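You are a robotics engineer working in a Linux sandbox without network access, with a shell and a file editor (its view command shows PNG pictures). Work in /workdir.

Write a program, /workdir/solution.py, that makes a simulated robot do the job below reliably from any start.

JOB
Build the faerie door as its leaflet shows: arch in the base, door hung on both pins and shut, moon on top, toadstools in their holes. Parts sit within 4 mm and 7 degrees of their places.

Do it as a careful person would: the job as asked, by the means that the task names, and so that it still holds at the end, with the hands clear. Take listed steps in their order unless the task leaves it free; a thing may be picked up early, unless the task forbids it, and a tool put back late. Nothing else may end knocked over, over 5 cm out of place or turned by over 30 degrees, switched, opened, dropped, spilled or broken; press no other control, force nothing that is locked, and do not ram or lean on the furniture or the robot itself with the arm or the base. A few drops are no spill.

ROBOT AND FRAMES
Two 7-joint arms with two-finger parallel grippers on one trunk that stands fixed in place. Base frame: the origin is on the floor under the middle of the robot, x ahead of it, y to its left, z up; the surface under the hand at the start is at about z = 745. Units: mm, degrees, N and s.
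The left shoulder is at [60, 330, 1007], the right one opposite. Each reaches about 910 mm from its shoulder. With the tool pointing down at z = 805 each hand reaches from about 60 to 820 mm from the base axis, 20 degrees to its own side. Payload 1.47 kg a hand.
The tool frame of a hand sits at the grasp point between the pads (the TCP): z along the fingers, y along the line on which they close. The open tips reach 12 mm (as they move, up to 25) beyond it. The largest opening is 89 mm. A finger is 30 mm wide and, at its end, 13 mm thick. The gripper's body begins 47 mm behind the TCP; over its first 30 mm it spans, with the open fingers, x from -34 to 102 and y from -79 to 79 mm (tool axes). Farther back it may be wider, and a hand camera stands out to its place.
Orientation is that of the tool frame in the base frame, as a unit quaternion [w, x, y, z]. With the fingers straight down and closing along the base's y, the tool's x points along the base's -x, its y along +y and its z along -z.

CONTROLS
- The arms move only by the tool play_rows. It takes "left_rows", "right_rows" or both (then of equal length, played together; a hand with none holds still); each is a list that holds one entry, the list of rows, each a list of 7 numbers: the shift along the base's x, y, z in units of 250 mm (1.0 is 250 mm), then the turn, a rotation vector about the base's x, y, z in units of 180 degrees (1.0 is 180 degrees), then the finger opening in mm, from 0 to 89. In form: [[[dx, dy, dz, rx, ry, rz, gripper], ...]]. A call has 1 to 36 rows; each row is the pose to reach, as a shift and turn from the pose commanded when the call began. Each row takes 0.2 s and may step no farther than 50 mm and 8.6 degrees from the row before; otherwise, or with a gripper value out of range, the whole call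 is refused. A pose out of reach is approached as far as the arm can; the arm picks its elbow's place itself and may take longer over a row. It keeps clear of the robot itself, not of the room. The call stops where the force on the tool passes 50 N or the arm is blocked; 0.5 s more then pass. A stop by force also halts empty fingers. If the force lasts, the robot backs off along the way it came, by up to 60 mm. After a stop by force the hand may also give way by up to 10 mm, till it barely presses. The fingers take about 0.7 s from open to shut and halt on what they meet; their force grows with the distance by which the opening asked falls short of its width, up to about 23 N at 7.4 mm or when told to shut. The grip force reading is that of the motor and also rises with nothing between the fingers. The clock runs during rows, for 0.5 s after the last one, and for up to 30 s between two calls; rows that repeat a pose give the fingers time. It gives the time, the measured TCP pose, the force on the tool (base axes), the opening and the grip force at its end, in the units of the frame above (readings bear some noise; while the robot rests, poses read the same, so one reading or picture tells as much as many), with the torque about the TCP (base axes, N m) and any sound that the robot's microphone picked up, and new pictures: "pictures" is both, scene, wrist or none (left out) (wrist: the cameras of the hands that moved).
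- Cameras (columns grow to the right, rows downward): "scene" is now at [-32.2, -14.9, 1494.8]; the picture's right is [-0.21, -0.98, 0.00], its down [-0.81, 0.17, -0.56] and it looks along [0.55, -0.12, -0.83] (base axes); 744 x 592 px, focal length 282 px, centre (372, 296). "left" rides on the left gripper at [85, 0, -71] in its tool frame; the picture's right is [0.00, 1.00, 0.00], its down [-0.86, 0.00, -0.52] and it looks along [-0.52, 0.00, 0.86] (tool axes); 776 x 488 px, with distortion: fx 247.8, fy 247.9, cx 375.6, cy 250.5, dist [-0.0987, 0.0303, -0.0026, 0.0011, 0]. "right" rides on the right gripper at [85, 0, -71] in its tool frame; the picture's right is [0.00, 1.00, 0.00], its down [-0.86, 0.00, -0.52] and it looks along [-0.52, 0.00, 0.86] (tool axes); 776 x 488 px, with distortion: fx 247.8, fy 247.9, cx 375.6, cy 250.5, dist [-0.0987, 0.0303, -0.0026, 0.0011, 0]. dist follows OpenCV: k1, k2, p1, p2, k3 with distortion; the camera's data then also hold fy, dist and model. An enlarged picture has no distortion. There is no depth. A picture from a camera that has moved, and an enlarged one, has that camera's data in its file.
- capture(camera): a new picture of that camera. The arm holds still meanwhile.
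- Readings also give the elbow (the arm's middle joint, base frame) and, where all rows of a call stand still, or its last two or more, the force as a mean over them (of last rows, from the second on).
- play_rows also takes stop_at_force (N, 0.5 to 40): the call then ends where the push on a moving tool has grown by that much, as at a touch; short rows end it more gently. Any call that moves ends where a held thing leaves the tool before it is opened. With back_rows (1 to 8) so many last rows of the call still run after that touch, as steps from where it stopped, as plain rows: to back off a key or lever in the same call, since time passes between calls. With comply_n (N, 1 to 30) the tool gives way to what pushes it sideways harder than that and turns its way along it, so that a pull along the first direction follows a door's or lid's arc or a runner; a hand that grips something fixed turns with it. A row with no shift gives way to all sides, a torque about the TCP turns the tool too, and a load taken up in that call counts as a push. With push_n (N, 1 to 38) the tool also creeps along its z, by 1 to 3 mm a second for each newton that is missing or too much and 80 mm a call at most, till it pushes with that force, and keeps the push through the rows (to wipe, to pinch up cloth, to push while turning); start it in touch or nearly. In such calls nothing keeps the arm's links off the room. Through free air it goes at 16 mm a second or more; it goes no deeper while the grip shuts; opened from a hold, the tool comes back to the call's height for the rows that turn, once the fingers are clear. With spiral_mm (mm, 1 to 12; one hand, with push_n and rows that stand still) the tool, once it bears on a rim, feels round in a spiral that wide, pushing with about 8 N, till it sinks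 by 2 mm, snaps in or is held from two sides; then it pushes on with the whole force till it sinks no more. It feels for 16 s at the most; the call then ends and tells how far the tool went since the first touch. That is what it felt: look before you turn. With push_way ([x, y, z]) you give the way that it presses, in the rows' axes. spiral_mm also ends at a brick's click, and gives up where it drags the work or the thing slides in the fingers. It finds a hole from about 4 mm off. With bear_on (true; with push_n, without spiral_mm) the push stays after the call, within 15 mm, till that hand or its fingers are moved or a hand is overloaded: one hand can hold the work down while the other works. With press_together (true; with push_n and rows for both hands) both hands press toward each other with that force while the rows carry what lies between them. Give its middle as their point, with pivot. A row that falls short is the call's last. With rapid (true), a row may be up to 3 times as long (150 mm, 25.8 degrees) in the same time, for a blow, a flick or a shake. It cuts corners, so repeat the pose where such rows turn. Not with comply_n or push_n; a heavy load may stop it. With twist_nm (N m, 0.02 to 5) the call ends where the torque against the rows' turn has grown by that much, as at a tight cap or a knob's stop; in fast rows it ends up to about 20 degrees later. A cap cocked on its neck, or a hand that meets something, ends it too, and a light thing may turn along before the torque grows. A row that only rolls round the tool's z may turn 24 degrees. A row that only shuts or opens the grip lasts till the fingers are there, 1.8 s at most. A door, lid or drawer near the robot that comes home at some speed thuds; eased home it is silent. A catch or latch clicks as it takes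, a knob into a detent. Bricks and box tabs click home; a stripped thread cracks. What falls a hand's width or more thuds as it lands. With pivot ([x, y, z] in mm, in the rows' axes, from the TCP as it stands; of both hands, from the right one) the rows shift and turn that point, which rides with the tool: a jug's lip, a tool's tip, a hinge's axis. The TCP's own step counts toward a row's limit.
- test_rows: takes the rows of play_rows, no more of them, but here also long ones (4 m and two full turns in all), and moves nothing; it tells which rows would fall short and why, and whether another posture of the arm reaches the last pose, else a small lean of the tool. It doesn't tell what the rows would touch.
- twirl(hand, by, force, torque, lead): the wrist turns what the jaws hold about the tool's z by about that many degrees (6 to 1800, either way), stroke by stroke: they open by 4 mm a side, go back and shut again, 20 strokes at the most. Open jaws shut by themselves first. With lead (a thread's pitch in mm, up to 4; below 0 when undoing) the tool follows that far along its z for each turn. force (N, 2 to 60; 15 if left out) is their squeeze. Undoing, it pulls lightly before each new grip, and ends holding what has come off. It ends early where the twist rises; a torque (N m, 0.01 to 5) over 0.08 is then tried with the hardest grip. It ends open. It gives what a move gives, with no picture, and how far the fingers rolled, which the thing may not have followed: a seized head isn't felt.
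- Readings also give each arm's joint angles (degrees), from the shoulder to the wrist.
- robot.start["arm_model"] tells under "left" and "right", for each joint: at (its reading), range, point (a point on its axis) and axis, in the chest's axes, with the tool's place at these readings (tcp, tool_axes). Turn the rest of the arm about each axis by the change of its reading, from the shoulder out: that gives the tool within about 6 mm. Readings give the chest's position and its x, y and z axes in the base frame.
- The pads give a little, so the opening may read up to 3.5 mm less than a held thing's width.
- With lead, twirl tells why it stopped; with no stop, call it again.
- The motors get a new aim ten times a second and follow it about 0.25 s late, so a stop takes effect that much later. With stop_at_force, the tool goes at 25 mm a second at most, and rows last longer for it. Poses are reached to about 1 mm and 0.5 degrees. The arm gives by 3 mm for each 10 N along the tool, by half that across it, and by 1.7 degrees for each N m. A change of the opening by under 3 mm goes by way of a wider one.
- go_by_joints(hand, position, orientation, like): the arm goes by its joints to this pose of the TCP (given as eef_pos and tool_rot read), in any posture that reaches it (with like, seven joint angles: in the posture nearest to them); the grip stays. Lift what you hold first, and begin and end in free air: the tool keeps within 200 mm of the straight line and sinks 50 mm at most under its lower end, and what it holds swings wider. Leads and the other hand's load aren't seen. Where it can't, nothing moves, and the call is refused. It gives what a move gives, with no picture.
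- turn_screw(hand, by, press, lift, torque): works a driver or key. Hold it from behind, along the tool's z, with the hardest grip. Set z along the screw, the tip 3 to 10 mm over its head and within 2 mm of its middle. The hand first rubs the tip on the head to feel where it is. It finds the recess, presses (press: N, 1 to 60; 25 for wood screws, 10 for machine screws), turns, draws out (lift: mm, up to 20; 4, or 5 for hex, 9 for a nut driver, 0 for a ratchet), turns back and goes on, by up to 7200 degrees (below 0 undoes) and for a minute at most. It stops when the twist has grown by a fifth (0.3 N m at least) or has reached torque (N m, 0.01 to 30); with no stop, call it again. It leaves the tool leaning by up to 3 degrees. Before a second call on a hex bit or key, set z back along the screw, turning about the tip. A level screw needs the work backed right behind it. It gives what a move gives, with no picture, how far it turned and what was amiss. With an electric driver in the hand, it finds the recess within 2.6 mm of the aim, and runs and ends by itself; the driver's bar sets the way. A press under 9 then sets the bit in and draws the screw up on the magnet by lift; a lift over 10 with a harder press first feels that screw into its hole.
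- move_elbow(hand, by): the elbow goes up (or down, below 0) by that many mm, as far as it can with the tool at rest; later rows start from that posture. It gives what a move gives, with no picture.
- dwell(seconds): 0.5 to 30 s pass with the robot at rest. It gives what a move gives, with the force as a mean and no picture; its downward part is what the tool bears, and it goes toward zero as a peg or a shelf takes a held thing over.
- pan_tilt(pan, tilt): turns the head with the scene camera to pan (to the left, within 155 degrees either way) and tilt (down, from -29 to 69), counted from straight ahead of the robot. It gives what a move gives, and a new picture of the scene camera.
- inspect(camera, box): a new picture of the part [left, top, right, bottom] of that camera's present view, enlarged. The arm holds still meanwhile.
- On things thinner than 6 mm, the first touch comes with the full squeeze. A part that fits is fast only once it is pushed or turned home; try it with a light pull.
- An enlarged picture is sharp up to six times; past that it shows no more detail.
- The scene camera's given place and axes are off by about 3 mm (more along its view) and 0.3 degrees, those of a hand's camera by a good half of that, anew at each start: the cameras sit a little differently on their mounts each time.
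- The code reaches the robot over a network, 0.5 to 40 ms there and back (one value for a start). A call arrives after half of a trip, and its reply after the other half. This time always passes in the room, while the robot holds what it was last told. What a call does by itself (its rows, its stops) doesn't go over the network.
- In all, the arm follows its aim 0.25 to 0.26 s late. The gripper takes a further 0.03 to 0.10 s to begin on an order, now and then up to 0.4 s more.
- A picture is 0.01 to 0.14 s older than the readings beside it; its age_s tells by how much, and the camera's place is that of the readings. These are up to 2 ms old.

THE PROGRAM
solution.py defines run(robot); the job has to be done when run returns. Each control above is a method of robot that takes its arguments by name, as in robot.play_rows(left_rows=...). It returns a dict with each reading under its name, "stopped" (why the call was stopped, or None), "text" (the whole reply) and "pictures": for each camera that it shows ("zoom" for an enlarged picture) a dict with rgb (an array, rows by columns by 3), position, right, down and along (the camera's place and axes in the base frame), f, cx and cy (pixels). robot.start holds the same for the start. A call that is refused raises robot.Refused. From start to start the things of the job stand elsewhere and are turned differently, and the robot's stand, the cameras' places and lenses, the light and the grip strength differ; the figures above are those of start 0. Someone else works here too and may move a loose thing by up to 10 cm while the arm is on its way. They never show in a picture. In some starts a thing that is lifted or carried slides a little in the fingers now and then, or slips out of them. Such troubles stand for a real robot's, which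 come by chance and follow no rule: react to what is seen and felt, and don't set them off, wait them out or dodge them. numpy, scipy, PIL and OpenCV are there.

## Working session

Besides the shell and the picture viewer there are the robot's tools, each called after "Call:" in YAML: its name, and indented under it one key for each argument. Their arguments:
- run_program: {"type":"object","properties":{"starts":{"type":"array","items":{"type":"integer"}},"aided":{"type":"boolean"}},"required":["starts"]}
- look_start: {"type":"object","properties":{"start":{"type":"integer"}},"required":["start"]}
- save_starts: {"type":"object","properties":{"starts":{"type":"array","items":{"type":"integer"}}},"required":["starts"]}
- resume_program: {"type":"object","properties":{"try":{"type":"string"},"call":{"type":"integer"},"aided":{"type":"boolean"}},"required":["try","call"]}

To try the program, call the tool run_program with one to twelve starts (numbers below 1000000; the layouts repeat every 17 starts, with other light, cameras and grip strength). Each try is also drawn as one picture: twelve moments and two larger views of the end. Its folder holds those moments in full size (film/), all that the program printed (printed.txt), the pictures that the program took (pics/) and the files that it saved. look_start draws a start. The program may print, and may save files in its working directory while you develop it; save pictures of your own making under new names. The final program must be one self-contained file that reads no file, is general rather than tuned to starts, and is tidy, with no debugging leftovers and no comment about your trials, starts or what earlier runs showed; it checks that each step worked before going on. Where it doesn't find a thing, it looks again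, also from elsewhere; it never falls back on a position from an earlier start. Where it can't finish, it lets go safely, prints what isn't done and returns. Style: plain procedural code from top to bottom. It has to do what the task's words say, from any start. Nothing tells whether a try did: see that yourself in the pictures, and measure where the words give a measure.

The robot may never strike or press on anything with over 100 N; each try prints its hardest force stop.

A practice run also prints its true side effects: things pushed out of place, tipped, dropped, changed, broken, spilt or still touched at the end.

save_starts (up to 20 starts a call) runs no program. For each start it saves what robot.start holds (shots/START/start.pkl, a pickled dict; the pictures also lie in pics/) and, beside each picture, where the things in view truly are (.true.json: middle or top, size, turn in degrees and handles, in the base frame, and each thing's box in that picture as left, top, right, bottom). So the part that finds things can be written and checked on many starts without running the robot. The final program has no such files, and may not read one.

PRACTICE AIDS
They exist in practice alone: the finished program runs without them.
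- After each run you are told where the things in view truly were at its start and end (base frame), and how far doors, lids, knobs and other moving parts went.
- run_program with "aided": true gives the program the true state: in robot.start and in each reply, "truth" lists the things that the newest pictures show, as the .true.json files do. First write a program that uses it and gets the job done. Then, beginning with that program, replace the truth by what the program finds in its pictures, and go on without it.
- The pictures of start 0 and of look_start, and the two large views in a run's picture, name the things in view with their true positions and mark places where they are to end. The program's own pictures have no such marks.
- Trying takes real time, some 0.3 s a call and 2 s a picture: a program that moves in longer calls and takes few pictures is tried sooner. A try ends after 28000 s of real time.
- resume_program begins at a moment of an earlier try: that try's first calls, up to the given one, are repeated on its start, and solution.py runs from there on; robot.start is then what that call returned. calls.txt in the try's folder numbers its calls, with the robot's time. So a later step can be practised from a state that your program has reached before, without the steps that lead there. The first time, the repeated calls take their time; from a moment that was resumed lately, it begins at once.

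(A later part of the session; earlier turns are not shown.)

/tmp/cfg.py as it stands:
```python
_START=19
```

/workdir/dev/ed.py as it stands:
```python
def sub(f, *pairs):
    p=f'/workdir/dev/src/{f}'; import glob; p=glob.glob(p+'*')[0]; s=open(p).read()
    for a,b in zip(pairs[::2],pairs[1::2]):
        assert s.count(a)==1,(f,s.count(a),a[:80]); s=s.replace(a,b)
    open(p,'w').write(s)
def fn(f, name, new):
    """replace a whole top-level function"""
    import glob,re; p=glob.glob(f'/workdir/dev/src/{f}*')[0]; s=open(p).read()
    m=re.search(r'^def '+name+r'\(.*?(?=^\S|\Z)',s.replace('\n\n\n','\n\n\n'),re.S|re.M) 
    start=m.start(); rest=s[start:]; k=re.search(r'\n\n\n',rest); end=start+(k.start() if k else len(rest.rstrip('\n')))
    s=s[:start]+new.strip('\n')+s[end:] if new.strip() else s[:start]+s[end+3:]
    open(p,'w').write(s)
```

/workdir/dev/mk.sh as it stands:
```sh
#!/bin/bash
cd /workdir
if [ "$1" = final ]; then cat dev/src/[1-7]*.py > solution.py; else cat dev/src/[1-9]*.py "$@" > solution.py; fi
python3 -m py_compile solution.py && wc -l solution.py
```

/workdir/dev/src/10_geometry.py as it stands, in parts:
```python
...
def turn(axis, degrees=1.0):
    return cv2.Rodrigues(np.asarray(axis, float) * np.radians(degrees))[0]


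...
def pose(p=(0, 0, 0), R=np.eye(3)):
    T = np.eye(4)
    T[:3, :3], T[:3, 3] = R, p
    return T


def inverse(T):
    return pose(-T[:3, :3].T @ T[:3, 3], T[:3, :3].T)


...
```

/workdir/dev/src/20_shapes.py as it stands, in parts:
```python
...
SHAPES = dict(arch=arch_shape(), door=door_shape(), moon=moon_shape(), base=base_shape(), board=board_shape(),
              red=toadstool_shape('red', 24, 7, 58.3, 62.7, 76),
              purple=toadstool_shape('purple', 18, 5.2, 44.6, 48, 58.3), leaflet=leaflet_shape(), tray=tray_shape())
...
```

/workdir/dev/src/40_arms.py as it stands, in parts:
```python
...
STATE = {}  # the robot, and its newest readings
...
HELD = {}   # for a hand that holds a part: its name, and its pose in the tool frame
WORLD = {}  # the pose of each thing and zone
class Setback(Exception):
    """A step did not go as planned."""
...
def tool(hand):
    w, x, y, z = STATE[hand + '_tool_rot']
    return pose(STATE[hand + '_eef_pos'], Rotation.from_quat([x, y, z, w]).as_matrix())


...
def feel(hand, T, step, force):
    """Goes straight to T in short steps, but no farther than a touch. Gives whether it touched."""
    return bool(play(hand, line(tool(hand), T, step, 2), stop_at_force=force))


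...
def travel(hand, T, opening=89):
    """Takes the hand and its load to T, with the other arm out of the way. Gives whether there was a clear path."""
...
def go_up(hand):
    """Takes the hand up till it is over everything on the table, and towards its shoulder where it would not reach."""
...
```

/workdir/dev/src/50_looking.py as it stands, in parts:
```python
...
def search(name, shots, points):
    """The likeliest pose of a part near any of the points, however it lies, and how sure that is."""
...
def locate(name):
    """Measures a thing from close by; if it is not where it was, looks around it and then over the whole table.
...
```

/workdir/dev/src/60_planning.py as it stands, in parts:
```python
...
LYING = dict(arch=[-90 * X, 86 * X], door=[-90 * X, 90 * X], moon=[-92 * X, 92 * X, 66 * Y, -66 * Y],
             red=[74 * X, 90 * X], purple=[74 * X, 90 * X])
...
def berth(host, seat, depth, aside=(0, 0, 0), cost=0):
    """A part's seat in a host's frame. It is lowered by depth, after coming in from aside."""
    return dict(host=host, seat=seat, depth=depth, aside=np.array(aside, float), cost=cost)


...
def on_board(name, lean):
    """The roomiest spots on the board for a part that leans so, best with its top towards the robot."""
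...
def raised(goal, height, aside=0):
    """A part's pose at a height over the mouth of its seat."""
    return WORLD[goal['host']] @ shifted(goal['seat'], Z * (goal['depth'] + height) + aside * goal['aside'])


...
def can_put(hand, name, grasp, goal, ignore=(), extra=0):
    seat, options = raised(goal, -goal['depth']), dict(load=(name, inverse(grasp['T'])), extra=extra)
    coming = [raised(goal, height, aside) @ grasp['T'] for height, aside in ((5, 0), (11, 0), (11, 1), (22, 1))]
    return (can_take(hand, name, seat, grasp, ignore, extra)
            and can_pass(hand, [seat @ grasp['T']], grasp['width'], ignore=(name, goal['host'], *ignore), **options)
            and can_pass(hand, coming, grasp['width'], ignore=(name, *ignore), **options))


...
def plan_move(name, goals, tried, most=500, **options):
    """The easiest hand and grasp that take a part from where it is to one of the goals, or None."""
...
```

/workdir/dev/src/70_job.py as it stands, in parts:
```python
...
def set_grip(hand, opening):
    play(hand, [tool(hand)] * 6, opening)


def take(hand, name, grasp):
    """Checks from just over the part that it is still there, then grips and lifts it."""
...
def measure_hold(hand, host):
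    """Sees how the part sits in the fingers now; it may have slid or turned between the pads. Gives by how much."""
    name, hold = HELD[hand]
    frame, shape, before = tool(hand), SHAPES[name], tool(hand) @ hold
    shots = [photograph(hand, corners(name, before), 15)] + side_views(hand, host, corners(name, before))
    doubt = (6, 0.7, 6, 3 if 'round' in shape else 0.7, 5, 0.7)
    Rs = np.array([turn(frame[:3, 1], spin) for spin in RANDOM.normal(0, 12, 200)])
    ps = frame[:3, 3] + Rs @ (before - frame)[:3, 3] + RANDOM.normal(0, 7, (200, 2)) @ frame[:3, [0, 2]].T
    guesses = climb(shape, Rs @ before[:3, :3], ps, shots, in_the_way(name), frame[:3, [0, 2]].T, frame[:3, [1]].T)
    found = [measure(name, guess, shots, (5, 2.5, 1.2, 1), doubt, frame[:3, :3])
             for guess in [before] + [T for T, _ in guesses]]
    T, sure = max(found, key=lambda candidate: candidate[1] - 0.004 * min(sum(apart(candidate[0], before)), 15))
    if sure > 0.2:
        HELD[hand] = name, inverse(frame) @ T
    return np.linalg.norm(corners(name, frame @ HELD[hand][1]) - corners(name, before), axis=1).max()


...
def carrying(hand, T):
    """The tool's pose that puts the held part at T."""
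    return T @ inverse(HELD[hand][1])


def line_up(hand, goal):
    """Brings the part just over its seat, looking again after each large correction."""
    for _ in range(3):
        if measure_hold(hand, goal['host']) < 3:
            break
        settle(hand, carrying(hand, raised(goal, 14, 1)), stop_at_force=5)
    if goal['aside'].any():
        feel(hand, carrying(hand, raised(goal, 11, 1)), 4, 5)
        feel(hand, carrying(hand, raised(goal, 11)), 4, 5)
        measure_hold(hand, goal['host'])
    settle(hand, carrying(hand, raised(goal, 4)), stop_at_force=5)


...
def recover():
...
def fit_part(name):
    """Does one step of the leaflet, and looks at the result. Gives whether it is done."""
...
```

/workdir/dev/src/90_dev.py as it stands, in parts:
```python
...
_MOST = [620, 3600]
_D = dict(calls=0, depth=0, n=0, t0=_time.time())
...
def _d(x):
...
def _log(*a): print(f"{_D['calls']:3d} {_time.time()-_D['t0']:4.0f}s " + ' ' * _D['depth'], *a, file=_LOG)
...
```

Call:
resume_program:
  try: "021_start19"
  call: 257

```text
start 19: the program ran to its end; ended at 1093 s after 168 calls; force stops 0; side effects: none; picture: runs/023_start19/film.png
truly, at the start (base frame, mm): mossy base middle [494.0, -282.0, 768.0], turned -96.0 degrees; stone arch middle [539.0, -56.0, 835.0], turned -96.0 degrees; teal faerie door middle [432.0, -36.0, 810.0], turned -96.0 degrees; gold moon topper middle [594.0, -32.0, 772.0], turned 75.0 degrees; red toadstool middle [315.0, -289.0, 792.0], turned 171.0 degrees; purple toadstool middle [614.0, -151.0, 774.0], turned -153.0 degrees; faerie door project board middle [461.0, -178.0, 755.0], turned -96.0 degrees; door leaflet middle [786.0, 27.0, 878.0], turned -93.0 degrees; purple t-shirt middle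 [481.0, -638.0, 783.0]; laundry tray middle [477.0, -630.0, 772.0], turned -90.0 degrees; folded green t-shirt middle [457.0, 305.0, 776.0], turned -89.0 degrees; folded green t-shirt middle [467.0, 310.0, 755.0], turned -91.0 degrees
truly, at the end (base frame, mm): mossy base middle [494.0, -282.0, 768.0], turned -96.0 degrees; stone arch middle [519.0, -285.0, 848.0], turned -96.0 degrees; teal faerie door middle [509.0, -276.0, 842.0], turned -96.0 degrees; gold moon topper middle [846.0, -219.0, 752.0], turned -41.0 degrees; red toadstool middle [383.0, -328.0, 776.0], turned 166.0 degrees; purple toadstool middle [614.0, -151.0, 774.0], turned -153.0 degrees; folded green t-shirt middle [457.0, 305.0, 776.0], turned -89.0 degrees; folded green t-shirt middle [467.0, 310.0, 755.0], turned -91.0 degrees; half moon middle [422.0, 503.0, 751.0], turned -65.0 degrees; sign letter a middle [337.0, 497.0, 751.0], turned -70.0 degrees
moon: there is no way to move the moon
moon: there is no way to move the moon
moon: there is no way to move the moon
moon: there is no way to move the moon
moon: there is no way to move the moon
moon: there is no way to move the moon
moon: there is no way to move the moon
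moon: there is no way to move the moon
moon: there is no way to move the moon
moon: there is no way to move the moon
moon: there is no way to move the moon
moon: there is no way to move the moon
moon: there is no way to move the moon
moon: there is no way to move the moon
Not done: moon, red, purple
calls 168 pics 63 clock 1092.9 real 644
```

```bash
cd /workdir; ls runs | tail -3; grep -v " route\| play " runs/023_start19/log.txt | cut -c1-170 | head -40; grep HEARD runs/023_start19/log.txt
```

```text
021_start28
021_start31
023_start19
  5  296s  search_flat board -> [<471.1,-180.1,745.0 yaw-96.1 z(-0.000,-0.000,1.00)>,0.36] (0.2s)
  5  296s  search_flat base -> [<498.6,-283.9,754.0 yaw-96.2 z(-0.000,0.000,1.00)>,0.68] (0.2s)
  5  296s  search_flat leaflet -> [<788.7,27.1,745.0 yaw-92.3 z(0.000,0.000,1.00)>,0.42] (0.1s)
  5  296s  calibration_views right 
 14  311s   measure base [#2] <492.9,-282.4,754.1 yaw-96.5 z(-0.000,0.000,1.00)> sure 0.72 moved [0. 0.] 
 14  312s   measure base [#3] <492.9,-282.4,754.1 yaw-96.5 z(-0.000,0.000,1.00)> sure 0.41 moved [0. 0.] 
 14  312s   measure base [#4] <492.9,-282.4,754.1 yaw-96.5 z(-0.000,0.000,1.00)> sure 0.69 moved [0. 0.] 
 14  312s   measure base [#5] <492.9,-282.4,754.1 yaw-96.5 z(-0.000,0.000,1.00)> sure 0.71 moved [0. 0.] 
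 14  312s  calibration_views -> [[#2,#3,#4,#5],<492.9,-282.4,754.1 yaw-96.5 z(-0.000,0.000,1.00)>]
 14  312s  calibration_views left 
 28  342s   measure base [#6] <493.1,-282.2,754.9 yaw-96.4 z(-0.000,0.000,1.00)> sure 0.67 moved [0. 0.] 
 28  342s   measure base [#7] <493.1,-282.2,754.9 yaw-96.4 z(-0.000,0.000,1.00)> sure 0.69 moved [0. 0.] 
 28  342s   measure base [#8] <493.1,-282.2,754.9 yaw-96.4 z(-0.000,0.000,1.00)> sure 0.72 moved [0. 0.] 
 28  342s   measure base [#9] <493.1,-282.2,754.9 yaw-96.4 z(-0.000,0.000,1.00)> sure 0.53 moved [0. 0.] 
 28  342s  calibration_views -> [[#6,#7,#8,#9],<493.1,-282.2,754.9 yaw-96.4 z(-0.000,0.000,1.00)>]
 28  342s  survey 
 37  354s   measure base [#10,#11,#12] <493.1,-282.0,754.1 yaw-96.3 z(-0.000,0.000,1.00)> sure 0.58 moved [0.4 0.1] 
 37  354s   measure board [#10,#11,#12] <462.5,-177.4,745.1 yaw-96.5 z(-0.000,-0.000,1.00)> sure 0.33 moved [9.1 0.3] 
 40  358s   align base [-1.1  3.1 -1.1] [-0.03, 0.01, 0.12] 0.69
 40  358s   search_flat leaflet -> [<786.2,27.8,745.1 yaw-91.4 z(0.000,0.000,1.00)>,0.43] (0.1s)
 40  358s   measure door [#10,#11,#12,#13] <443.1,-47.4,747.4 yaw-96.0 z(0.029,-0.012,1.00)> sure 0.03 moved [7.1 1.8] 
 40  360s   search door -> [<449.2,-96.2,753.3 yaw-115.1 z(-0.005,0.003,1.00)>,0.51] (2.1s)
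 40  363s   search red -> [<417.4,-314.5,760.8 yaw-57.4 z(-0.858,-0.309,0.41)>,0.44] (2.4s)
 40  363s   search purple -> [<609.0,-149.9,745.4 yaw69.2 z(0.091,-0.025,1.00)>,0.63] (0.6s)
 40  365s   search moon -> [<739.9,-201.2,834.9 yaw67.4 z(0.961,0.173,-0.22)>,0.21] (1.4s)
 40  365s   measure arch [#10,#11,#12,#13] <553.8,-57.6,757.9 yaw-97.4 z(-0.012,-0.013,1.00)> sure 0.00 moved [3.9 1.6] 
 40  366s   search arch -> [<524.1,-284.9,767.4 yaw-96.4 z(0.007,-0.003,1.00)>,0.64] (1.2s)
 40  366s  fit_part arch 
 40  366s   locate arch 
 45  376s    measure base [#14,#15] <492.5,-282.0,754.1 yaw-96.4 z(-0.000,0.000,1.00)> sure 0.74 moved [0.6 0.1] 
 45  376s    measure base [#14,#15] <492.5,-282.0,754.1 yaw-96.4 z(-0.000,0.000,1.00)> sure 0.74 moved [0.6 0.1] 
 45  377s    measure arch [#14,#15] <523.9,-285.4,767.6 yaw-96.6 z(-0.000,-0.003,1.00)> sure 0.82 moved [0.6 0.4] 
 45  377s    measure arch [#14,#15] <523.9,-285.4,767.5 yaw83.5 z(-0.000,-0.003,1.00)> sure 0.68 moved [0.5 0.4] 
 45  377s   locate -> True
 45  377s  fit_part -> True
 45  377s  fit_part door 
 45  377s   locate door 
 49  382s    measure door [#16,#17] <448.6,-96.2,754.1 yaw-114.4 z(0.001,-0.005,1.00)> sure 0.53 moved [1.  0.9] 
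 49  382s    measure door [#16,#17] <448.6,-96.5,754.0 yaw65.6 z(0.001,0.001,1.00)> sure 0.37 moved [1.  0.7] 
 49  382s   locate -> True
```

View /workdir/runs/023_start19/film.png

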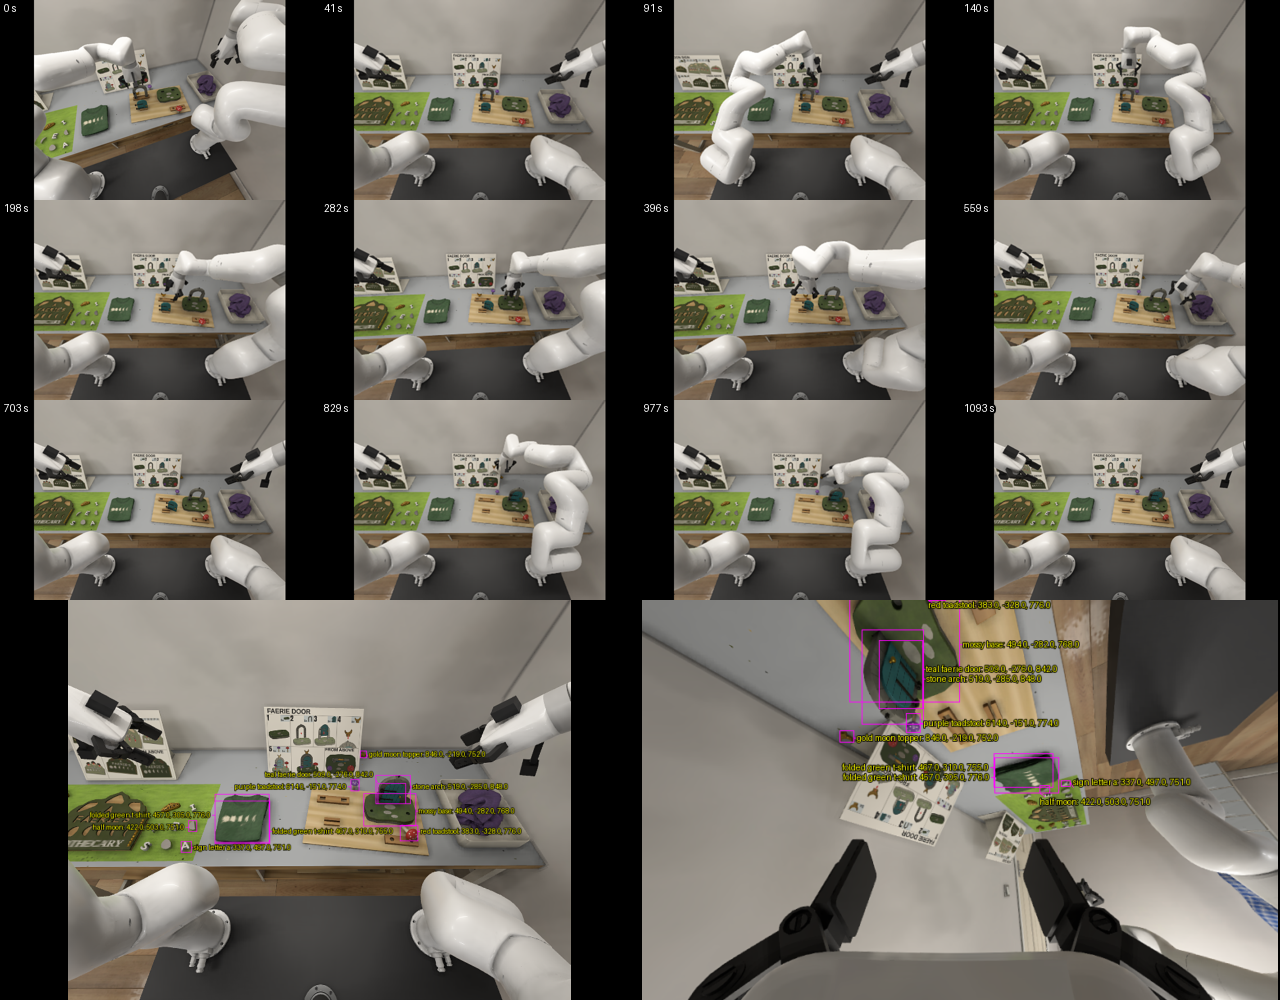

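```bash
cd /workdir; for r in 018_start24 020_start35 020_start38 021_start19; do echo $r; grep -v " route\|measure base" runs/$r/log.txt | grep -B6 -A14 -m1 "not where it was" | grep "HEARD\|measure red\|search red\|take right\|take left" | cut -c1-150; done
cat > dev/exp_toss.py <<'EOF'


# ======== practice: after the job, take a part out again and leave it somewhere awkward
def _carry(name, goals, height):
    plan = plan_move(name, goals, [])
    if not plan: return False
    hand, grasp, goal = plan
    take(hand, name, grasp)
    if not travel(hand, carrying(hand, raised(goal, max(height, 22)))): raise Setback('no path')
    if height < 22: feel(hand, carrying(hand, raised(goal, height)), 3, 4)
    _log('TOSS', name, _d(tool(hand) @ HELD[hand][1])); HELD.pop(hand)
    set_grip(hand, min(89, STATE[hand + '_grip_width'] + 30)); go_up(hand)
    return True
def _spots(name, lean, rng):
    R = turn(lean); middle, lowest = R @ SHAPES[name]['middle'], (SHAPES[name]['corners'] @ R.T)[:, 2].min()
    return [berth('board', pose((x, y, 9), turn(Z, spin)) @ pose((-middle[0], -middle[1], -lowest), R), 0, cost=8 * i)
            for i, (x, y) in enumerate(rng.uniform((-220, -130), (220, 130), (8, 2))) for spin in range(0, 360, 45)]
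def touch_up():
    rng = np.random.default_rng(int(abs(STATE['robot'].start['left_eef_pos'][0]) * 10) + _SEED)
    _MOST[:] = 1500, 6000
    for name, how in _TOSSES:
        try:
            locate(name)
            if how == 'flip':
                _carry(name, on_board(name, 74 * X), 1) and locate(name) and _carry(name, _spots(name, 170 * X, rng), 2)
            else:
                _carry(name, _spots(name, LYING[name][0] * rng.uniform(0.3, 1), rng), rng.uniform(30, 90))
        except Setback as e:
            _log('toss failed', e); recover()
        locate(name); where = name in WORLD and _d(WORLD[name]); calls = _D['calls']
        ok = fit_part(name); print('TOSS', name, how, where, ok, _D['calls'] - calls)
        if not ok: break
    return []
EOF
echo "_SEED=0;_TOSSES=[('red','flip'),('purple','flip'),('red','drop'),('red','drop'),('red','flip')]" > /tmp/cfg.py; dev/mk.sh /tmp/cfg.py dev/exp_toss.py
```

```text
018_start24
156  319s   take right red grasp(0, 0, 180)c0<0.0,0.0,69.3 yaw-90.0 z(0.000,0.000,-1.00)> 
157  322s    HEARD heard: thud
158  323s    measure red [#57] <479.0,57.3,753.9 yaw129.6 z(0.001,-0.005,1.00)> sure 0.00 moved [0. 0.] 
163  329s    measure red [#58,#59] <478.0,57.0,753.2 yaw129.6 z(0.006,-0.003,1.00)> sure 0.00 moved [1.2 0.3] 
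163  329s    search red -> [None,0] (0.0s)
020_start35
162  303s   take right red grasp(0, 0, 180)c0<0.0,0.0,69.3 yaw-90.0 z(0.000,0.000,-1.00)> 
166  311s    HEARD heard: thud
167  312s    measure red [#65] <327.2,129.9,752.0 yaw101.7 z(-0.001,-0.004,1.00)> sure 0.00 moved [0. 0.] 
172  318s    measure red [#66,#67] <327.7,131.0,750.3 yaw101.7 z(-0.005,-0.004,1.00)> sure 0.00 moved [2.  0.2] 
172  318s    search red -> [None,0] (0.0s)
020_start38
169  324s   take right red grasp(0, 0, 0)c0<0.0,0.0,69.3 yaw90.0 z(0.000,0.000,-1.00)> 
171  328s    measure red [#67] <462.0,-211.3,744.7 yaw-149.8 z(-0.001,0.002,1.00)> sure 0.00 moved [0. 0.] 
176  336s    measure red [#68,#69] <462.4,-210.0,748.6 yaw-149.7 z(0.043,-0.011,1.00)> sure 0.00 moved [4.2 2.7] 
176  336s    search red -> [<441.3,-229.4,750.7 yaw95.1 z(-0.840,-0.457,0.29)>,0.75] (0.2s)
180  341s    measure red [#70,#71] <441.8,-229.1,752.6 yaw96.3 z(-0.846,-0.458,0.27)> sure 0.61 moved [2.  1.1] 
021_start19
241  360s   take right red grasp(0, 0, 0)c0<0.0,0.0,69.3 yaw90.0 z(0.000,0.000,-1.00)> 
242  364s    HEARD heard: thud
244  365s    measure red [#78] <404.9,-324.7,753.1 yaw147.9 z(-0.001,0.004,1.00)> sure 0.00 moved [0.2 0. ] 
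249  373s    measure red [#79,#80] <413.0,-322.0,752.8 yaw148.1 z(-0.067,-0.060,1.00)> sure 0.00 moved [8.5 5.3] 
249  373s    search red -> [<387.4,-253.5,828.1 yaw172.1 z(0.183,0.209,-0.96)>,0.54] (0.2s)
254  380s    measure red [#81,#82] <388.1,-252.3,827.6 yaw172.2 z(0.176,0.199,-0.96)> sure 0.71 moved [1.5 0.7] 
1953 solution.py
```

Call:
run_program:
  starts: [18,19,24,29]

```text
start 18: the program ran to its end; ended at 1772 s after 737 calls; force stops 0; side effects: none; picture: runs/024_start18/film.png
truly, at the start (base frame, mm): mossy base middle [437.0, -92.0, 768.0], turned -81.0 degrees; stone arch middle [490.0, 109.0, 835.0], turned -90.0 degrees; teal faerie door middle [382.0, 118.0, 810.0], turned -90.0 degrees; gold moon topper middle [247.0, -91.0, 763.0], turned 95.0 degrees; red toadstool middle [327.0, 129.0, 792.0], turned -171.0 degrees; purple toadstool middle [435.0, -266.0, 774.0], turned -134.0 degrees; faerie door project board middle [426.0, -20.0, 755.0], turned -90.0 degrees; purple t-shirt middle [431.0, -488.0, 783.0]; door leaflet middle [727.0, 261.0, 878.0], turned -84.0 degrees; laundry tray middle [427.0, -480.0, 772.0], turned -90.0 degrees; folded green t-shirt middle [407.0, 455.0, 776.0], turned -89.0 degrees; folded green t-shirt middle [417.0, 460.0, 755.0], turned -91.0 degrees
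truly, at the end (base frame, mm): mossy base middle [437.0, -92.0, 768.0], turned -81.0 degrees; stone arch middle [462.0, -89.0, 848.0], turned -81.0 degrees; teal faerie door middle [450.0, -83.0, 842.0], turned -81.0 degrees; gold moon topper middle [468.0, -88.0, 938.0], turned 100.0 degrees; red toadstool middle [422.0, -164.0, 805.0], turned -157.0 degrees; purple toadstool middle [397.0, -25.0, 796.0], turned 164.0 degrees; folded green t-shirt middle [407.0, 455.0, 776.0], turned -89.0 degrees; folded green t-shirt middle [417.0, 460.0, 755.0], turned -91.0 degrees; purple t-shirt middle [431.0, -488.0, 783.0]; laundry tray middle [427.0, -480.0, 772.0], turned -90.0 degrees
TOSS red flip <345.5,104.9,828.9 yaw-38.1 z(-0.055,-0.156,-0.99)> True 59
TOSS purple flip <368.5,76.6,758.7 yaw-64.6 z(-0.871,-0.414,0.26)> True 30
TOSS red drop <325.6,126.5,828.3 yaw-133.9 z(0.129,-0.101,-0.99)> True 61
TOSS red drop <323.7,296.7,751.4 yaw80.2 z(-0.942,0.205,0.27)> True 58
red: the right arm did not get there (None)
red: the right arm did not get there (None)
TOSS red flip <542.5,-193.1,827.7 yaw145.6 z(-0.107,-0.245,-0.96)> True 67
The faerie door is built.
calls 737 pics 239 clock 1772.4 real 1297

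start 19: the program ran to its end; ended at 1374 s after 631 calls; force stops 0; side effects: none; picture: runs/024_start19/film.png
truly, at the start (base frame, mm): mossy base middle [494.0, -282.0, 768.0], turned -96.0 degrees; stone arch middle [539.0, -56.0, 835.0], turned -96.0 degrees; teal faerie door middle [432.0, -36.0, 810.0], turned -96.0 degrees; gold moon topper middle [594.0, -32.0, 772.0], turned 75.0 degrees; red toadstool middle [315.0, -289.0, 792.0], turned 171.0 degrees; purple toadstool middle [614.0, -151.0, 774.0], turned -153.0 degrees; faerie door project board middle [461.0, -178.0, 755.0], turned -96.0 degrees; door leaflet middle [786.0, 27.0, 878.0], turned -93.0 degrees; purple t-shirt middle [481.0, -638.0, 783.0]; laundry tray middle [477.0, -630.0, 772.0], turned -90.0 degrees; folded green t-shirt middle [457.0, 305.0, 776.0], turned -89.0 degrees; folded green t-shirt middle [467.0, 310.0, 755.0], turned -91.0 degrees
truly, at the end (base frame, mm): mossy base middle [494.0, -282.0, 768.0], turned -96.0 degrees; stone arch middle [518.0, -285.0, 848.0], turned -96.0 degrees; teal faerie door middle [508.0, -276.0, 842.0], turned -97.0 degrees; gold moon topper middle [525.0, -286.0, 938.0], turned 84.0 degrees; red toadstool middle [460.0, -347.0, 805.0], turned -111.0 degrees; purple toadstool middle [473.0, -205.0, 796.0], turned -136.0 degrees; folded green t-shirt middle [457.0, 305.0, 776.0], turned -89.0 degrees; folded green t-shirt middle [467.0, 310.0, 755.0], turned -91.0 degrees; half moon middle [422.0, 503.0, 751.0], turned -65.0 degrees; sign letter a middle [337.0, 497.0, 751.0], turned -70.0 degrees
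TOSS red flip <417.2,-166.0,759.9 yaw145.8 z(-0.648,0.714,0.27)> True 34
TOSS purple flip <403.4,-161.6,756.7 yaw55.4 z(-0.758,0.583,0.29)> True 35
TOSS red drop <404.2,-176.3,828.2 yaw128.9 z(0.152,0.050,-0.99)> True 70
TOSS red drop <423.0,-194.3,762.1 yaw-49.6 z(0.691,0.684,0.23)> True 34
TOSS red flip <417.1,-169.7,759.1 yaw58.4 z(-0.798,0.537,0.27)> True 49
The faerie door is built.
calls 631 pics 222 clock 1374.1 real 1004

start 24: the program ran to its end; ended at 1704 s after 737 calls; force stops 0; side effects: none; picture: runs/024_start24/film.png
truly, at the start (base frame, mm): mossy base middle [614.0, -78.0, 768.0], turned 91.0 degrees; stone arch middle [580.0, 140.0, 835.0], turned -90.0 degrees; teal faerie door middle [472.0, 148.0, 810.0], turned -90.0 degrees; gold moon topper middle [346.0, 112.0, 763.0], turned -75.0 degrees; red toadstool middle [479.0, 57.0, 792.0], turned 71.0 degrees; purple toadstool middle [378.0, -123.0, 783.0], turned -103.0 degrees; faerie door project board middle [517.0, 10.0, 755.0], turned -90.0 degrees; folded green t-shirt middle [507.0, 456.0, 776.0], turned -89.0 degrees; folded green t-shirt middle [517.0, 460.0, 755.0], turned -91.0 degrees; purple t-shirt middle [531.0, -488.0, 783.0]; laundry tray middle [527.0, -480.0, 772.0], turned -90.0 degrees; door leaflet middle [822.0, 100.0, 878.0], turned -91.0 degrees
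truly, at the end (base frame, mm): mossy base middle [614.0, -78.0, 768.0], turned 91.0 degrees; stone arch middle [589.0, -78.0, 848.0], turned 92.0 degrees; teal faerie door middle [601.0, -85.0, 842.0], turned 91.0 degrees; gold moon topper middle [582.0, -79.0, 938.0], turned -89.0 degrees; red toadstool middle [640.0, -9.0, 805.0], turned 43.0 degrees; purple toadstool middle [644.0, -151.0, 796.0], turned 166.0 degrees; folded green t-shirt middle [507.0, 456.0, 776.0], turned -89.0 degrees; folded green t-shirt middle [517.0, 460.0, 755.0], turned -91.0 degrees; purple t-shirt middle [531.0, -488.0, 783.0]
door: there is no clear path for the door
TOSS red flip <478.6,203.1,828.6 yaw-135.3 z(0.103,-0.118,-0.99)> True 57
TOSS purple flip <465.1,45.6,758.7 yaw-85.5 z(-0.960,-0.075,0.27)> True 38
TOSS red drop <505.3,-36.5,760.5 yaw47.7 z(-0.604,0.749,0.27)> True 37
TOSS red drop <524.2,60.2,762.9 yaw150.0 z(-0.533,-0.816,0.22)> True 44
TOSS red flip <529.7,-8.2,827.2 yaw56.3 z(-0.243,-0.117,-0.96)> True 60
The faerie door is built.
calls 737 pics 236 clock 1703.7 real 1212

start 29: the program ran to its end; ended at 1789 s after 778 calls; force stops 0; side effects: none; picture: runs/024_start29/film.png
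truly, at the start (base frame, mm): mossy base middle [506.0, -314.0, 768.0], turned -147.0 degrees; stone arch middle [594.0, 11.0, 835.0], turned -97.0 degrees; teal faerie door middle [487.0, 33.0, 810.0], turned -97.0 degrees; gold moon topper middle [496.0, -68.0, 772.0], turned -113.0 degrees; red toadstool middle [346.0, -216.0, 783.0], turned 123.0 degrees; purple toadstool middle [377.0, -92.0, 783.0], turned 131.0 degrees; faerie door project board middle [514.0, -110.0, 755.0], turned -97.0 degrees; purple t-shirt middle [531.0, -588.0, 783.0]; laundry tray middle [527.0, -580.0, 772.0], turned -90.0 degrees; door leaflet middle [843.0, 125.0, 878.0], turned -93.0 degrees; folded green t-shirt middle [507.0, 355.0, 776.0], turned -89.0 degrees
truly, at the end (base frame, mm): mossy base middle [506.0, -314.0, 768.0], turned -147.0 degrees; stone arch middle [516.0, -329.0, 848.0], turned -147.0 degrees; teal faerie door middle [514.0, -309.0, 840.0], turned -159.0 degrees; gold moon topper middle [637.0, -400.0, 752.0], turned -153.0 degrees; red toadstool middle [435.0, -329.0, 805.0], turned 164.0 degrees; purple toadstool middle [552.0, -249.0, 796.0], turned 148.0 degrees; folded green t-shirt middle [507.0, 355.0, 776.0], turned -89.0 degrees; folded green t-shirt middle [517.0, 359.0, 755.0], turned -91.0 degrees; sign letter a middle [387.0, 547.0, 751.0], turned -70.0 degrees
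arch: the arch left the fingers
TOSS red flip <582.3,-139.2,828.8 yaw74.8 z(-0.159,-0.049,-0.99)> True 101
TOSS purple flip <536.9,-113.8,758.8 yaw-93.3 z(-0.961,0.056,0.27)> True 37
TOSS red drop <637.4,-245.0,827.1 yaw24.5 z(-0.254,0.110,-0.96)> True 60
TOSS red drop <618.8,-197.7,761.5 yaw-134.0 z(0.678,-0.724,0.12)> True 37
TOSS red flip <612.5,-209.8,829.6 yaw74.9 z(0.079,0.145,-0.99)> True 58
The faerie door is built.
calls 778 pics 267 clock 1788.7 real 1332
```

```bash
cd /workdir; grep -n "HEARD\|TOSS\|!!" runs/024_start29/log.txt | cut -c1-150; python3 dev/stat.py 024 1500 | grep start29; echo; grep -B3 "did not get" runs/024_start18/log.txt | cut -c1-220 | head -24; echo;  grep -B8 -A6 -m1 "no clear path" runs/024_start24/log.txt | cut -c1-220
```

```text
70: 66  131s    !! put the arch left the fingers
342:260  444s  TOSS red <551.3,-115.9,761.9 yaw-97.5 z(-0.954,0.126,0.27)>
377:288  498s  TOSS red <584.0,-145.4,832.1 yaw-97.2 z(-0.176,0.026,-0.98)>
438:336  574s     HEARD heard: thud
561:427  715s  TOSS purple <537.9,-112.0,761.0 yaw-97.4 z(-0.955,0.122,0.27)>
588:445  751s   !! take the purple is not where it was
664:503  837s  TOSS red <636.4,-101.7,821.4 yaw-7.0 z(-0.099,-0.791,0.60)>
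792:596  986s  TOSS red <380.3,-127.5,796.1 yaw82.9 z(0.829,-0.107,0.55)>
883:669 1117s  TOSS red <551.3,-114.1,761.3 yaw-97.5 z(-0.953,0.125,0.28)>
920:699 1174s  TOSS red <626.0,-213.0,832.9 yaw-142.2 z(-0.107,0.138,-0.98)>
024_start29 survey |arch:r(0,0,0) !!the arch left the fingers survey |arch:r(0,10,0) ok[2.1] |door:r(0,0,0) ok[2.7] shut_door |moon:r(2,0,0) ok[2.4] |red:r(0,10,180) ok[3.] |purple:r(0,0,180) ok[2.5] |red:r(0,-40,180) survey |red:r(0,-120,0) survey |red:r(0,-130,0) toboard slid(49mm,33d) ok[34.5] |red:r(0,-120,0) toboard ok[3.4] |red:r(0,-40,180) slid(4mm,4d) MISS[15.2] slid(4mm,4d) ok[2.8] |purple:r(0,-30,0) survey |purple:r(0,-110,0) !!the purple is not where it was |purple:r(0,-40,180) slid(4mm,3d) ok[2.8] |red:r(0,-20,0) survey |red:r(0,-140,180) toboard slid(3mm,2d) ok[4.2] |red:r(0,-40,0) ok[2.2] |red:r(0,-30,180) survey |red:r(0,-40,0) slid(5mm,3d) ok[1.8] |red:l(0,-40,180) survey |red:r(0,-120,0) survey |red:r(0,-140,180) toboard ok[4.] |red:r(0,-30,0) slid(3mm,2d) ok[2.6]

696 1201s   next_move red -> [red,right,grasp(0, -50, 180)c0<0.0,5.1,67.0 yaw-90.0 z(0.000,-0.766,-0.64)>,goal(base<68.0,-26.0,13.0 yaw-80.0 z(0.000,0.000,1.00)>)] (2.2s)
696 1201s   take right red grasp(0, -50, 180)c0<0.0,5.1,67.0 yaw-90.0 z(0.000,-0.766,-0.64)> 
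697 1203s    play r 13 <293.3,126.6,831.0 yaw153.4 z(0.520,-0.260,-0.81)> e [ 4.1  2.9 14.1] 7.1 F [ 1.1 -0.1  0. ] w 61.8 q [ 69  24   6 108 -38  64 -50]   
697 1203s    !! take the right arm did not get there (None)
--
702 1211s   next_move red -> [red,right,grasp(0, -50, 0)c0<0.0,5.1,67.0 yaw90.0 z(0.000,-0.766,-0.64)>,goal(base<68.0,-26.0,13.0 yaw-80.0 z(0.000,0.000,1.00)>)] (2.0s)
702 1211s   take right red grasp(0, -50, 0)c0<0.0,5.1,67.0 yaw90.0 z(0.000,-0.766,-0.64)> 
704 1215s    play r 38 <293.4,126.6,832.2 yaw-26.9 z(0.510,-0.259,-0.82)> e [5.4 0.9 7. ] 8.3 F [-0.4 -0.1  0. ] w 62.2 q [ 93  26 -21 109 -26  58 110]   
704 1215s    !! take the right arm did not get there (None)

 83  174s    play r 1 <477.8,139.4,901.3 yaw89.7 z(-0.002,0.008,-1.00)> e [ 0.7 -0.5  0.5] 0.1 F [0.1 0.3 0.5] w 19.7 q [ 31  36  24  80 -15  67 -33]   
 84  175s    play r 1 <477.8,139.4,901.3 yaw89.7 z(-0.002,0.008,-1.00)> e [ 0.  -0.3 -0.7] 0.4 F [-0.5 -0.8  0.1] w 19.7 q [ 30  36  24  81 -15  66 -33]   
 85  177s    play r 11 <477.7,139.8,857.6 yaw89.7 z(-0.002,0.008,-1.00)> e [-1.1  0.5  0.5] 0.1 F [ 0.6 -0.5 -0.5] w 19.7 q [ 31  39  24  83 -16  61 -32] 4  
 86  177s    play r 1 <477.7,139.8,857.6 yaw89.7 z(-0.002,0.008,-1.00)> e [0.  0.2 0.3] 0.1 F [-0.7 -0.3 -0.8] w 19.7 q [ 31  39  24  83 -16  61 -32] 4  
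 87  179s    play r 6 <477.7,140.0,857.9 yaw89.7 z(-0.003,0.006,-1.00)> e [0. 0. 0.] 0.0 F [ 0.5 -0.1  0. ] w 6.0 q [ 31  39  24  83 -16  61 -32]   
 88  182s    play r 11 <477.7,140.0,882.9 yaw89.7 z(-0.003,0.006,-1.00)> e [ 0.5 -1.  -1.1] 0.0 F [-0.4  0.  -0.4] w 6.0 q [ 31  38  24  82 -16  64 -33]   
 88  182s   put right goal(arch<-42.9,-63.5,18.0 yaw-90.0 z(0.000,0.000,1.00)>) 
 88  182s    route <478.2,139.0,881.8 yaw89.7 z(-0.003,0.006,-1.00)> <666.7,-119.7,927.4 yaw-178.5 z(0.001,0.000,-1.00)> None 0.3s
 88  182s    !! put there is no clear path for the door
 88  182s   recover 
 88  182s    put_down right 
 88  182s     put right goal(board<-130.0,-40.0,9.0 yaw0.0 z(0.000,0.000,1.00)>) 
 89  183s      measure board [#29] <518.1,9.5,745.0 yaw-90.1 z(-0.000,0.000,1.00)> sure 0.51 moved [1.1 0.3] 
 89  183s      measure board [#29] <518.1,9.5,745.0 yaw-90.1 z(-0.000,0.000,1.00)> sure 0.51 moved [1.1 0.3] 
 89  183s      line_up right goal(board<-130.0,-40.0,9.0 yaw0.0 z(0.000,0.000,1.00)>) 
```

```bash
cd /workdir; sed -n '424,446p' runs/024_start29/log.txt | cut -c1-220; grep -n "measure arch\|measure moon\|measure door" runs/024_start29/log.txt | awk -F'[ :]+' '$2>250 && $2<480' | cut -c1-150; sed -n '330,338p' runs/024_start29/calls.txt
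```

```text
322  548s   put right goal(board<32.6,31.4,33.0 yaw-30.0 z(-0.500,-0.866,0.00)>) 
324  556s    play r 53 <503.1,-117.1,809.5 yaw-37.2 z(-0.512,0.389,-0.77)> e [ 0.   0.7 -0.6] 0.2 F [-0.3  0.6  0.3] w 13.2 q [-4 37 20 98 19 74 42]   
325  557s    measure board [#109] <514.1,-110.6,744.9 yaw-97.6 z(0.000,0.000,1.00)> sure 0.31 moved [0.8 0.3] 
325  557s    measure board [#109] <514.1,-110.6,744.9 yaw-97.6 z(0.000,0.000,1.00)> sure 0.31 moved [0.8 0.3] 
325  557s    line_up right goal(board<32.6,31.4,33.0 yaw-30.0 z(-0.500,-0.866,0.00)>) 
328  559s     hold red #110 [0.52, 0.42] shift [-48.9   0.8   1.8] turn [ 0.3 32.9  0.1] [0.0, 0.64, 0.2, 0.18] 
329  562s     play r 11 <526.2,-134.8,779.8 yaw-37.5 z(-0.761,0.579,-0.29)> e [-8.9  9.4 17.3] 16.8 F [-0.8  1.4  1.3] w 13.2 q [-8 53 21 81 23 90 40] 5 ose now lies on the row's line, as far along as the tool got 
332  564s     hold red #113 [0.54, 0.42] shift [-0.2  0.2  0. ] turn [-0.  -0.1 -0. ] [0.6, 0.6, 0.17] 
333  565s     play r 8 <526.5,-134.7,769.6 yaw-37.5 z(-0.761,0.578,-0.29)> e [-9.1  9.4 27.3] 16.8 F [-0.8  1.   2. ] w 13.2 q [-8 53 21 81 22 90 40] 5 ose now lies on the row's line, as far along as the tool got 
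333  565s    lower right goal(board<32.6,31.4,33.0 yaw-30.0 z(-0.500,-0.866,0.00)>) False 
334  566s     play r 25 <526.5,-134.7,763.1 yaw-37.5 z(-0.761,0.578,-0.29)> e [-8.3  9.3 34.5] 16.5 F [-1.4  0.3  1.6] w 13.2 q [-8 53 21 80 23 90 40] 3 ose now lies on the row's line, as far along as the tool got 
334  566s    lower -> True
334  566s    let_go right 
335  568s     play r 6 <518.2,-125.4,797.6 yaw-37.1 z(-0.660,0.508,-0.55)> e [-0.6  0.4  0.5] 0.2 F [-0.6  0.3  4.1] w 26.8 q [-8 53 21 80 23 90 40]   
336  574s     HEARD heard: thud
336  574s     play r 12 <563.5,-160.3,835.6 yaw-37.1 z(-0.660,0.508,-0.55)> e [-1.1 -0.8 -1.9] 0.7 F [ 0.3 -0.2  0.9] w 26.8 q [ -8  60  20  62  21 103  43]   
336  574s   locate red 
337  576s    play r 27 <511.4,-95.7,930.9 yaw-0.0 z(-0.259,0.000,-0.97)> e [0.3 0.4 1.3] 0.4 F [ 0.4  0.5 -0.1] w 88.7 q [ 5 22 24 95 -2 78 29]   
339  580s    play r 28 <481.0,-128.5,930.9 yaw-90.0 z(0.000,0.259,-0.97)> e [ 1.1  0.4 -0.2] 0.5 F [-0.6  0.1  0. ] w 88.7 q [  3  -1  17 126  18  51  99]   
340  581s    measure red [#116,#117] <527.9,-130.4,808.0 yaw-119.6 z(-0.840,0.463,-0.28)> sure 0.07 moved [8.5 8.6] 
340  581s    measure red [#116,#117] <426.9,-64.5,775.2 yaw-126.4 z(0.773,-0.571,0.28)> sure 0.07 moved [7.8 1.4] 
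340  581s    search red -> [<464.3,-90.3,829.1 yaw-168.4 z(-0.041,-0.157,-0.99)>,0.63] (0.4s)
341  582s    play r 6 <462.8,-131.9,899.0 yaw-90.0 z(0.000,0.259,-0.97)> e [-0.4 -1.   0.3] 0.2 F [ 0.6 -0.6  0.6] w 88.7 q [  4  -2  17 133  21  46  96]   
355:272  463s    measure door [#93,#94,#95,#96] <516.0,-330.3,785.9 yaw-146.4 z(-0.004,-0.013,1.00)> sure 0.50 moved [2. 1.] 
358:272  466s    measure moon [#93,#94,#95,#96] <522.4,-341.5,920.5 yaw-147.0 z(0.004,-0.008,1.00)> sure 0.62 moved [0.6 0.4] 
359:272  466s    measure arch [#93,#94,#95,#96] <522.5,-340.5,767.9 yaw-146.9 z(-0.001,-0.003,1.00)> sure 0.66 moved [0.6 0.2] 
390:303  519s    measure door [#100,#101,#102,#103] <516.5,-330.7,785.6 yaw-146.0 z(-0.017,-0.012,1.00)> sure 0.53 moved [0.7 0.9] 
393:303  520s    measure moon [#100,#101,#102,#103] <522.2,-341.6,921.1 yaw-147.5 z(-0.014,-0.005,1.00)> sure 0.63 moved [0.6 1.1] 
394:303  520s    measure arch [#100,#101,#102,#103] <522.1,-340.8,768.0 yaw-147.2 z(0.001,-0.001,1.00)> sure 0.64 moved [0.4 0.2] 
573:438  733s    measure door [#151,#152,#153,#154] <513.2,-323.7,783.5 yaw-154.9 z(-0.073,0.072,0.99)> sure 0.60 moved [ 7.9 10.8] 
576:438  734s    measure moon [#151,#152,#153,#154] <515.6,-336.9,916.6 yaw-146.3 z(-0.137,-0.174,0.98)> sure 0.00 moved [ 9.2 12.2] 
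578:438  736s    measure arch [#151,#152,#153,#154] <523.3,-340.5,768.5 yaw-147.0 z(-0.052,0.075,1.00)> sure 0.62 moved [1.3 5.3] 
330 761.8 s inspect
331 761.8 s inspect
332 761.9 s inspect
333 763.2 s play_rows
334 764.2 s play_rows
335 766.1 s play_rows
336 769.0 s play_rows
337 775.0 s play_rows
338 775.0 s inspect
```

```bash
cd /workdir; cat > /tmp/e.py <<'EOF'
exec(open('/workdir/dev/ed.py').read())
sub('70','''def line_up(hand, goal):
    """Brings the part just over its seat, looking again after each large correction."""
    for _ in range(3):
        if measure_hold(hand, goal['host']) < 3:
            break
''','''def grasp_now(hand):
    return dict(T=inverse(HELD[hand][1]), width=STATE[hand + '_grip_width'])


def line_up(hand, goal):
    """Brings the part just over its seat, looking again after each large correction."""
    name, felt = HELD[hand][0], ('arch',) * (goal['host'] == 'arch')
    for _ in range(3):
        slid = measure_hold(hand, goal['host'])
        if slid < 3:
            break
        if slid > 8 and not can_put(hand, name, grasp_now(hand), goal, ignore=('clutter', *felt), extra=-2):
            raise Setback(f'the {name} has slid too far in the fingers')
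''',
'''    name, hold = HELD[hand]
    grasp = dict(T=inverse(hold), width=STATE[hand + '_grip_width'])
''','''    (name, hold), grasp = HELD[hand], grasp_now(hand)
''')
EOF
python3 /tmp/e.py; grep -h " hold " runs/0{18,19,20,21,24}_start*/log.txt | python3 -c "
import sys,re,numpy as np
for l in sys.stdin:
    s=np.array(re.search(r'shift \[(.*?)\]',l).group(1).split(),float);t=np.array(re.search(r'turn \[(.*?)\]',l).group(1).split(),float)
    if np.linalg.norm(s)>5.5 or np.linalg.norm(t)>6: print(l.split()[3],s,t)
"
```

```text
door [-3.9 -0.   6.8] [ 0.1  2.7 -0.9]
red [ 3.   2.2 -4.7] [ 0.8 -2.9 -1. ]
arch [ 0.3  0.4 15. ] [-0.1  0.2  0.1]
arch [ 2.3 -0.8 22.9] [ 0.3  0.2 -0.2]
door [-0.1  0.   6. ] [-0.  -0.6 -0.4]
door [-0.5 -0.5  6.5] [-0.3 -0.5 -0.1]
red [10.7 -0.7 15.6] [-0.2 -6.6  0.1]
red [-48.9   0.8   1.8] [ 0.3 32.9  0.1]
red [1.7 5.3 2.6] [-3.4 -0.6  2.9]
```

```bash
cd /workdir; dev/mk.sh
```

```text
1926 solution.py
```

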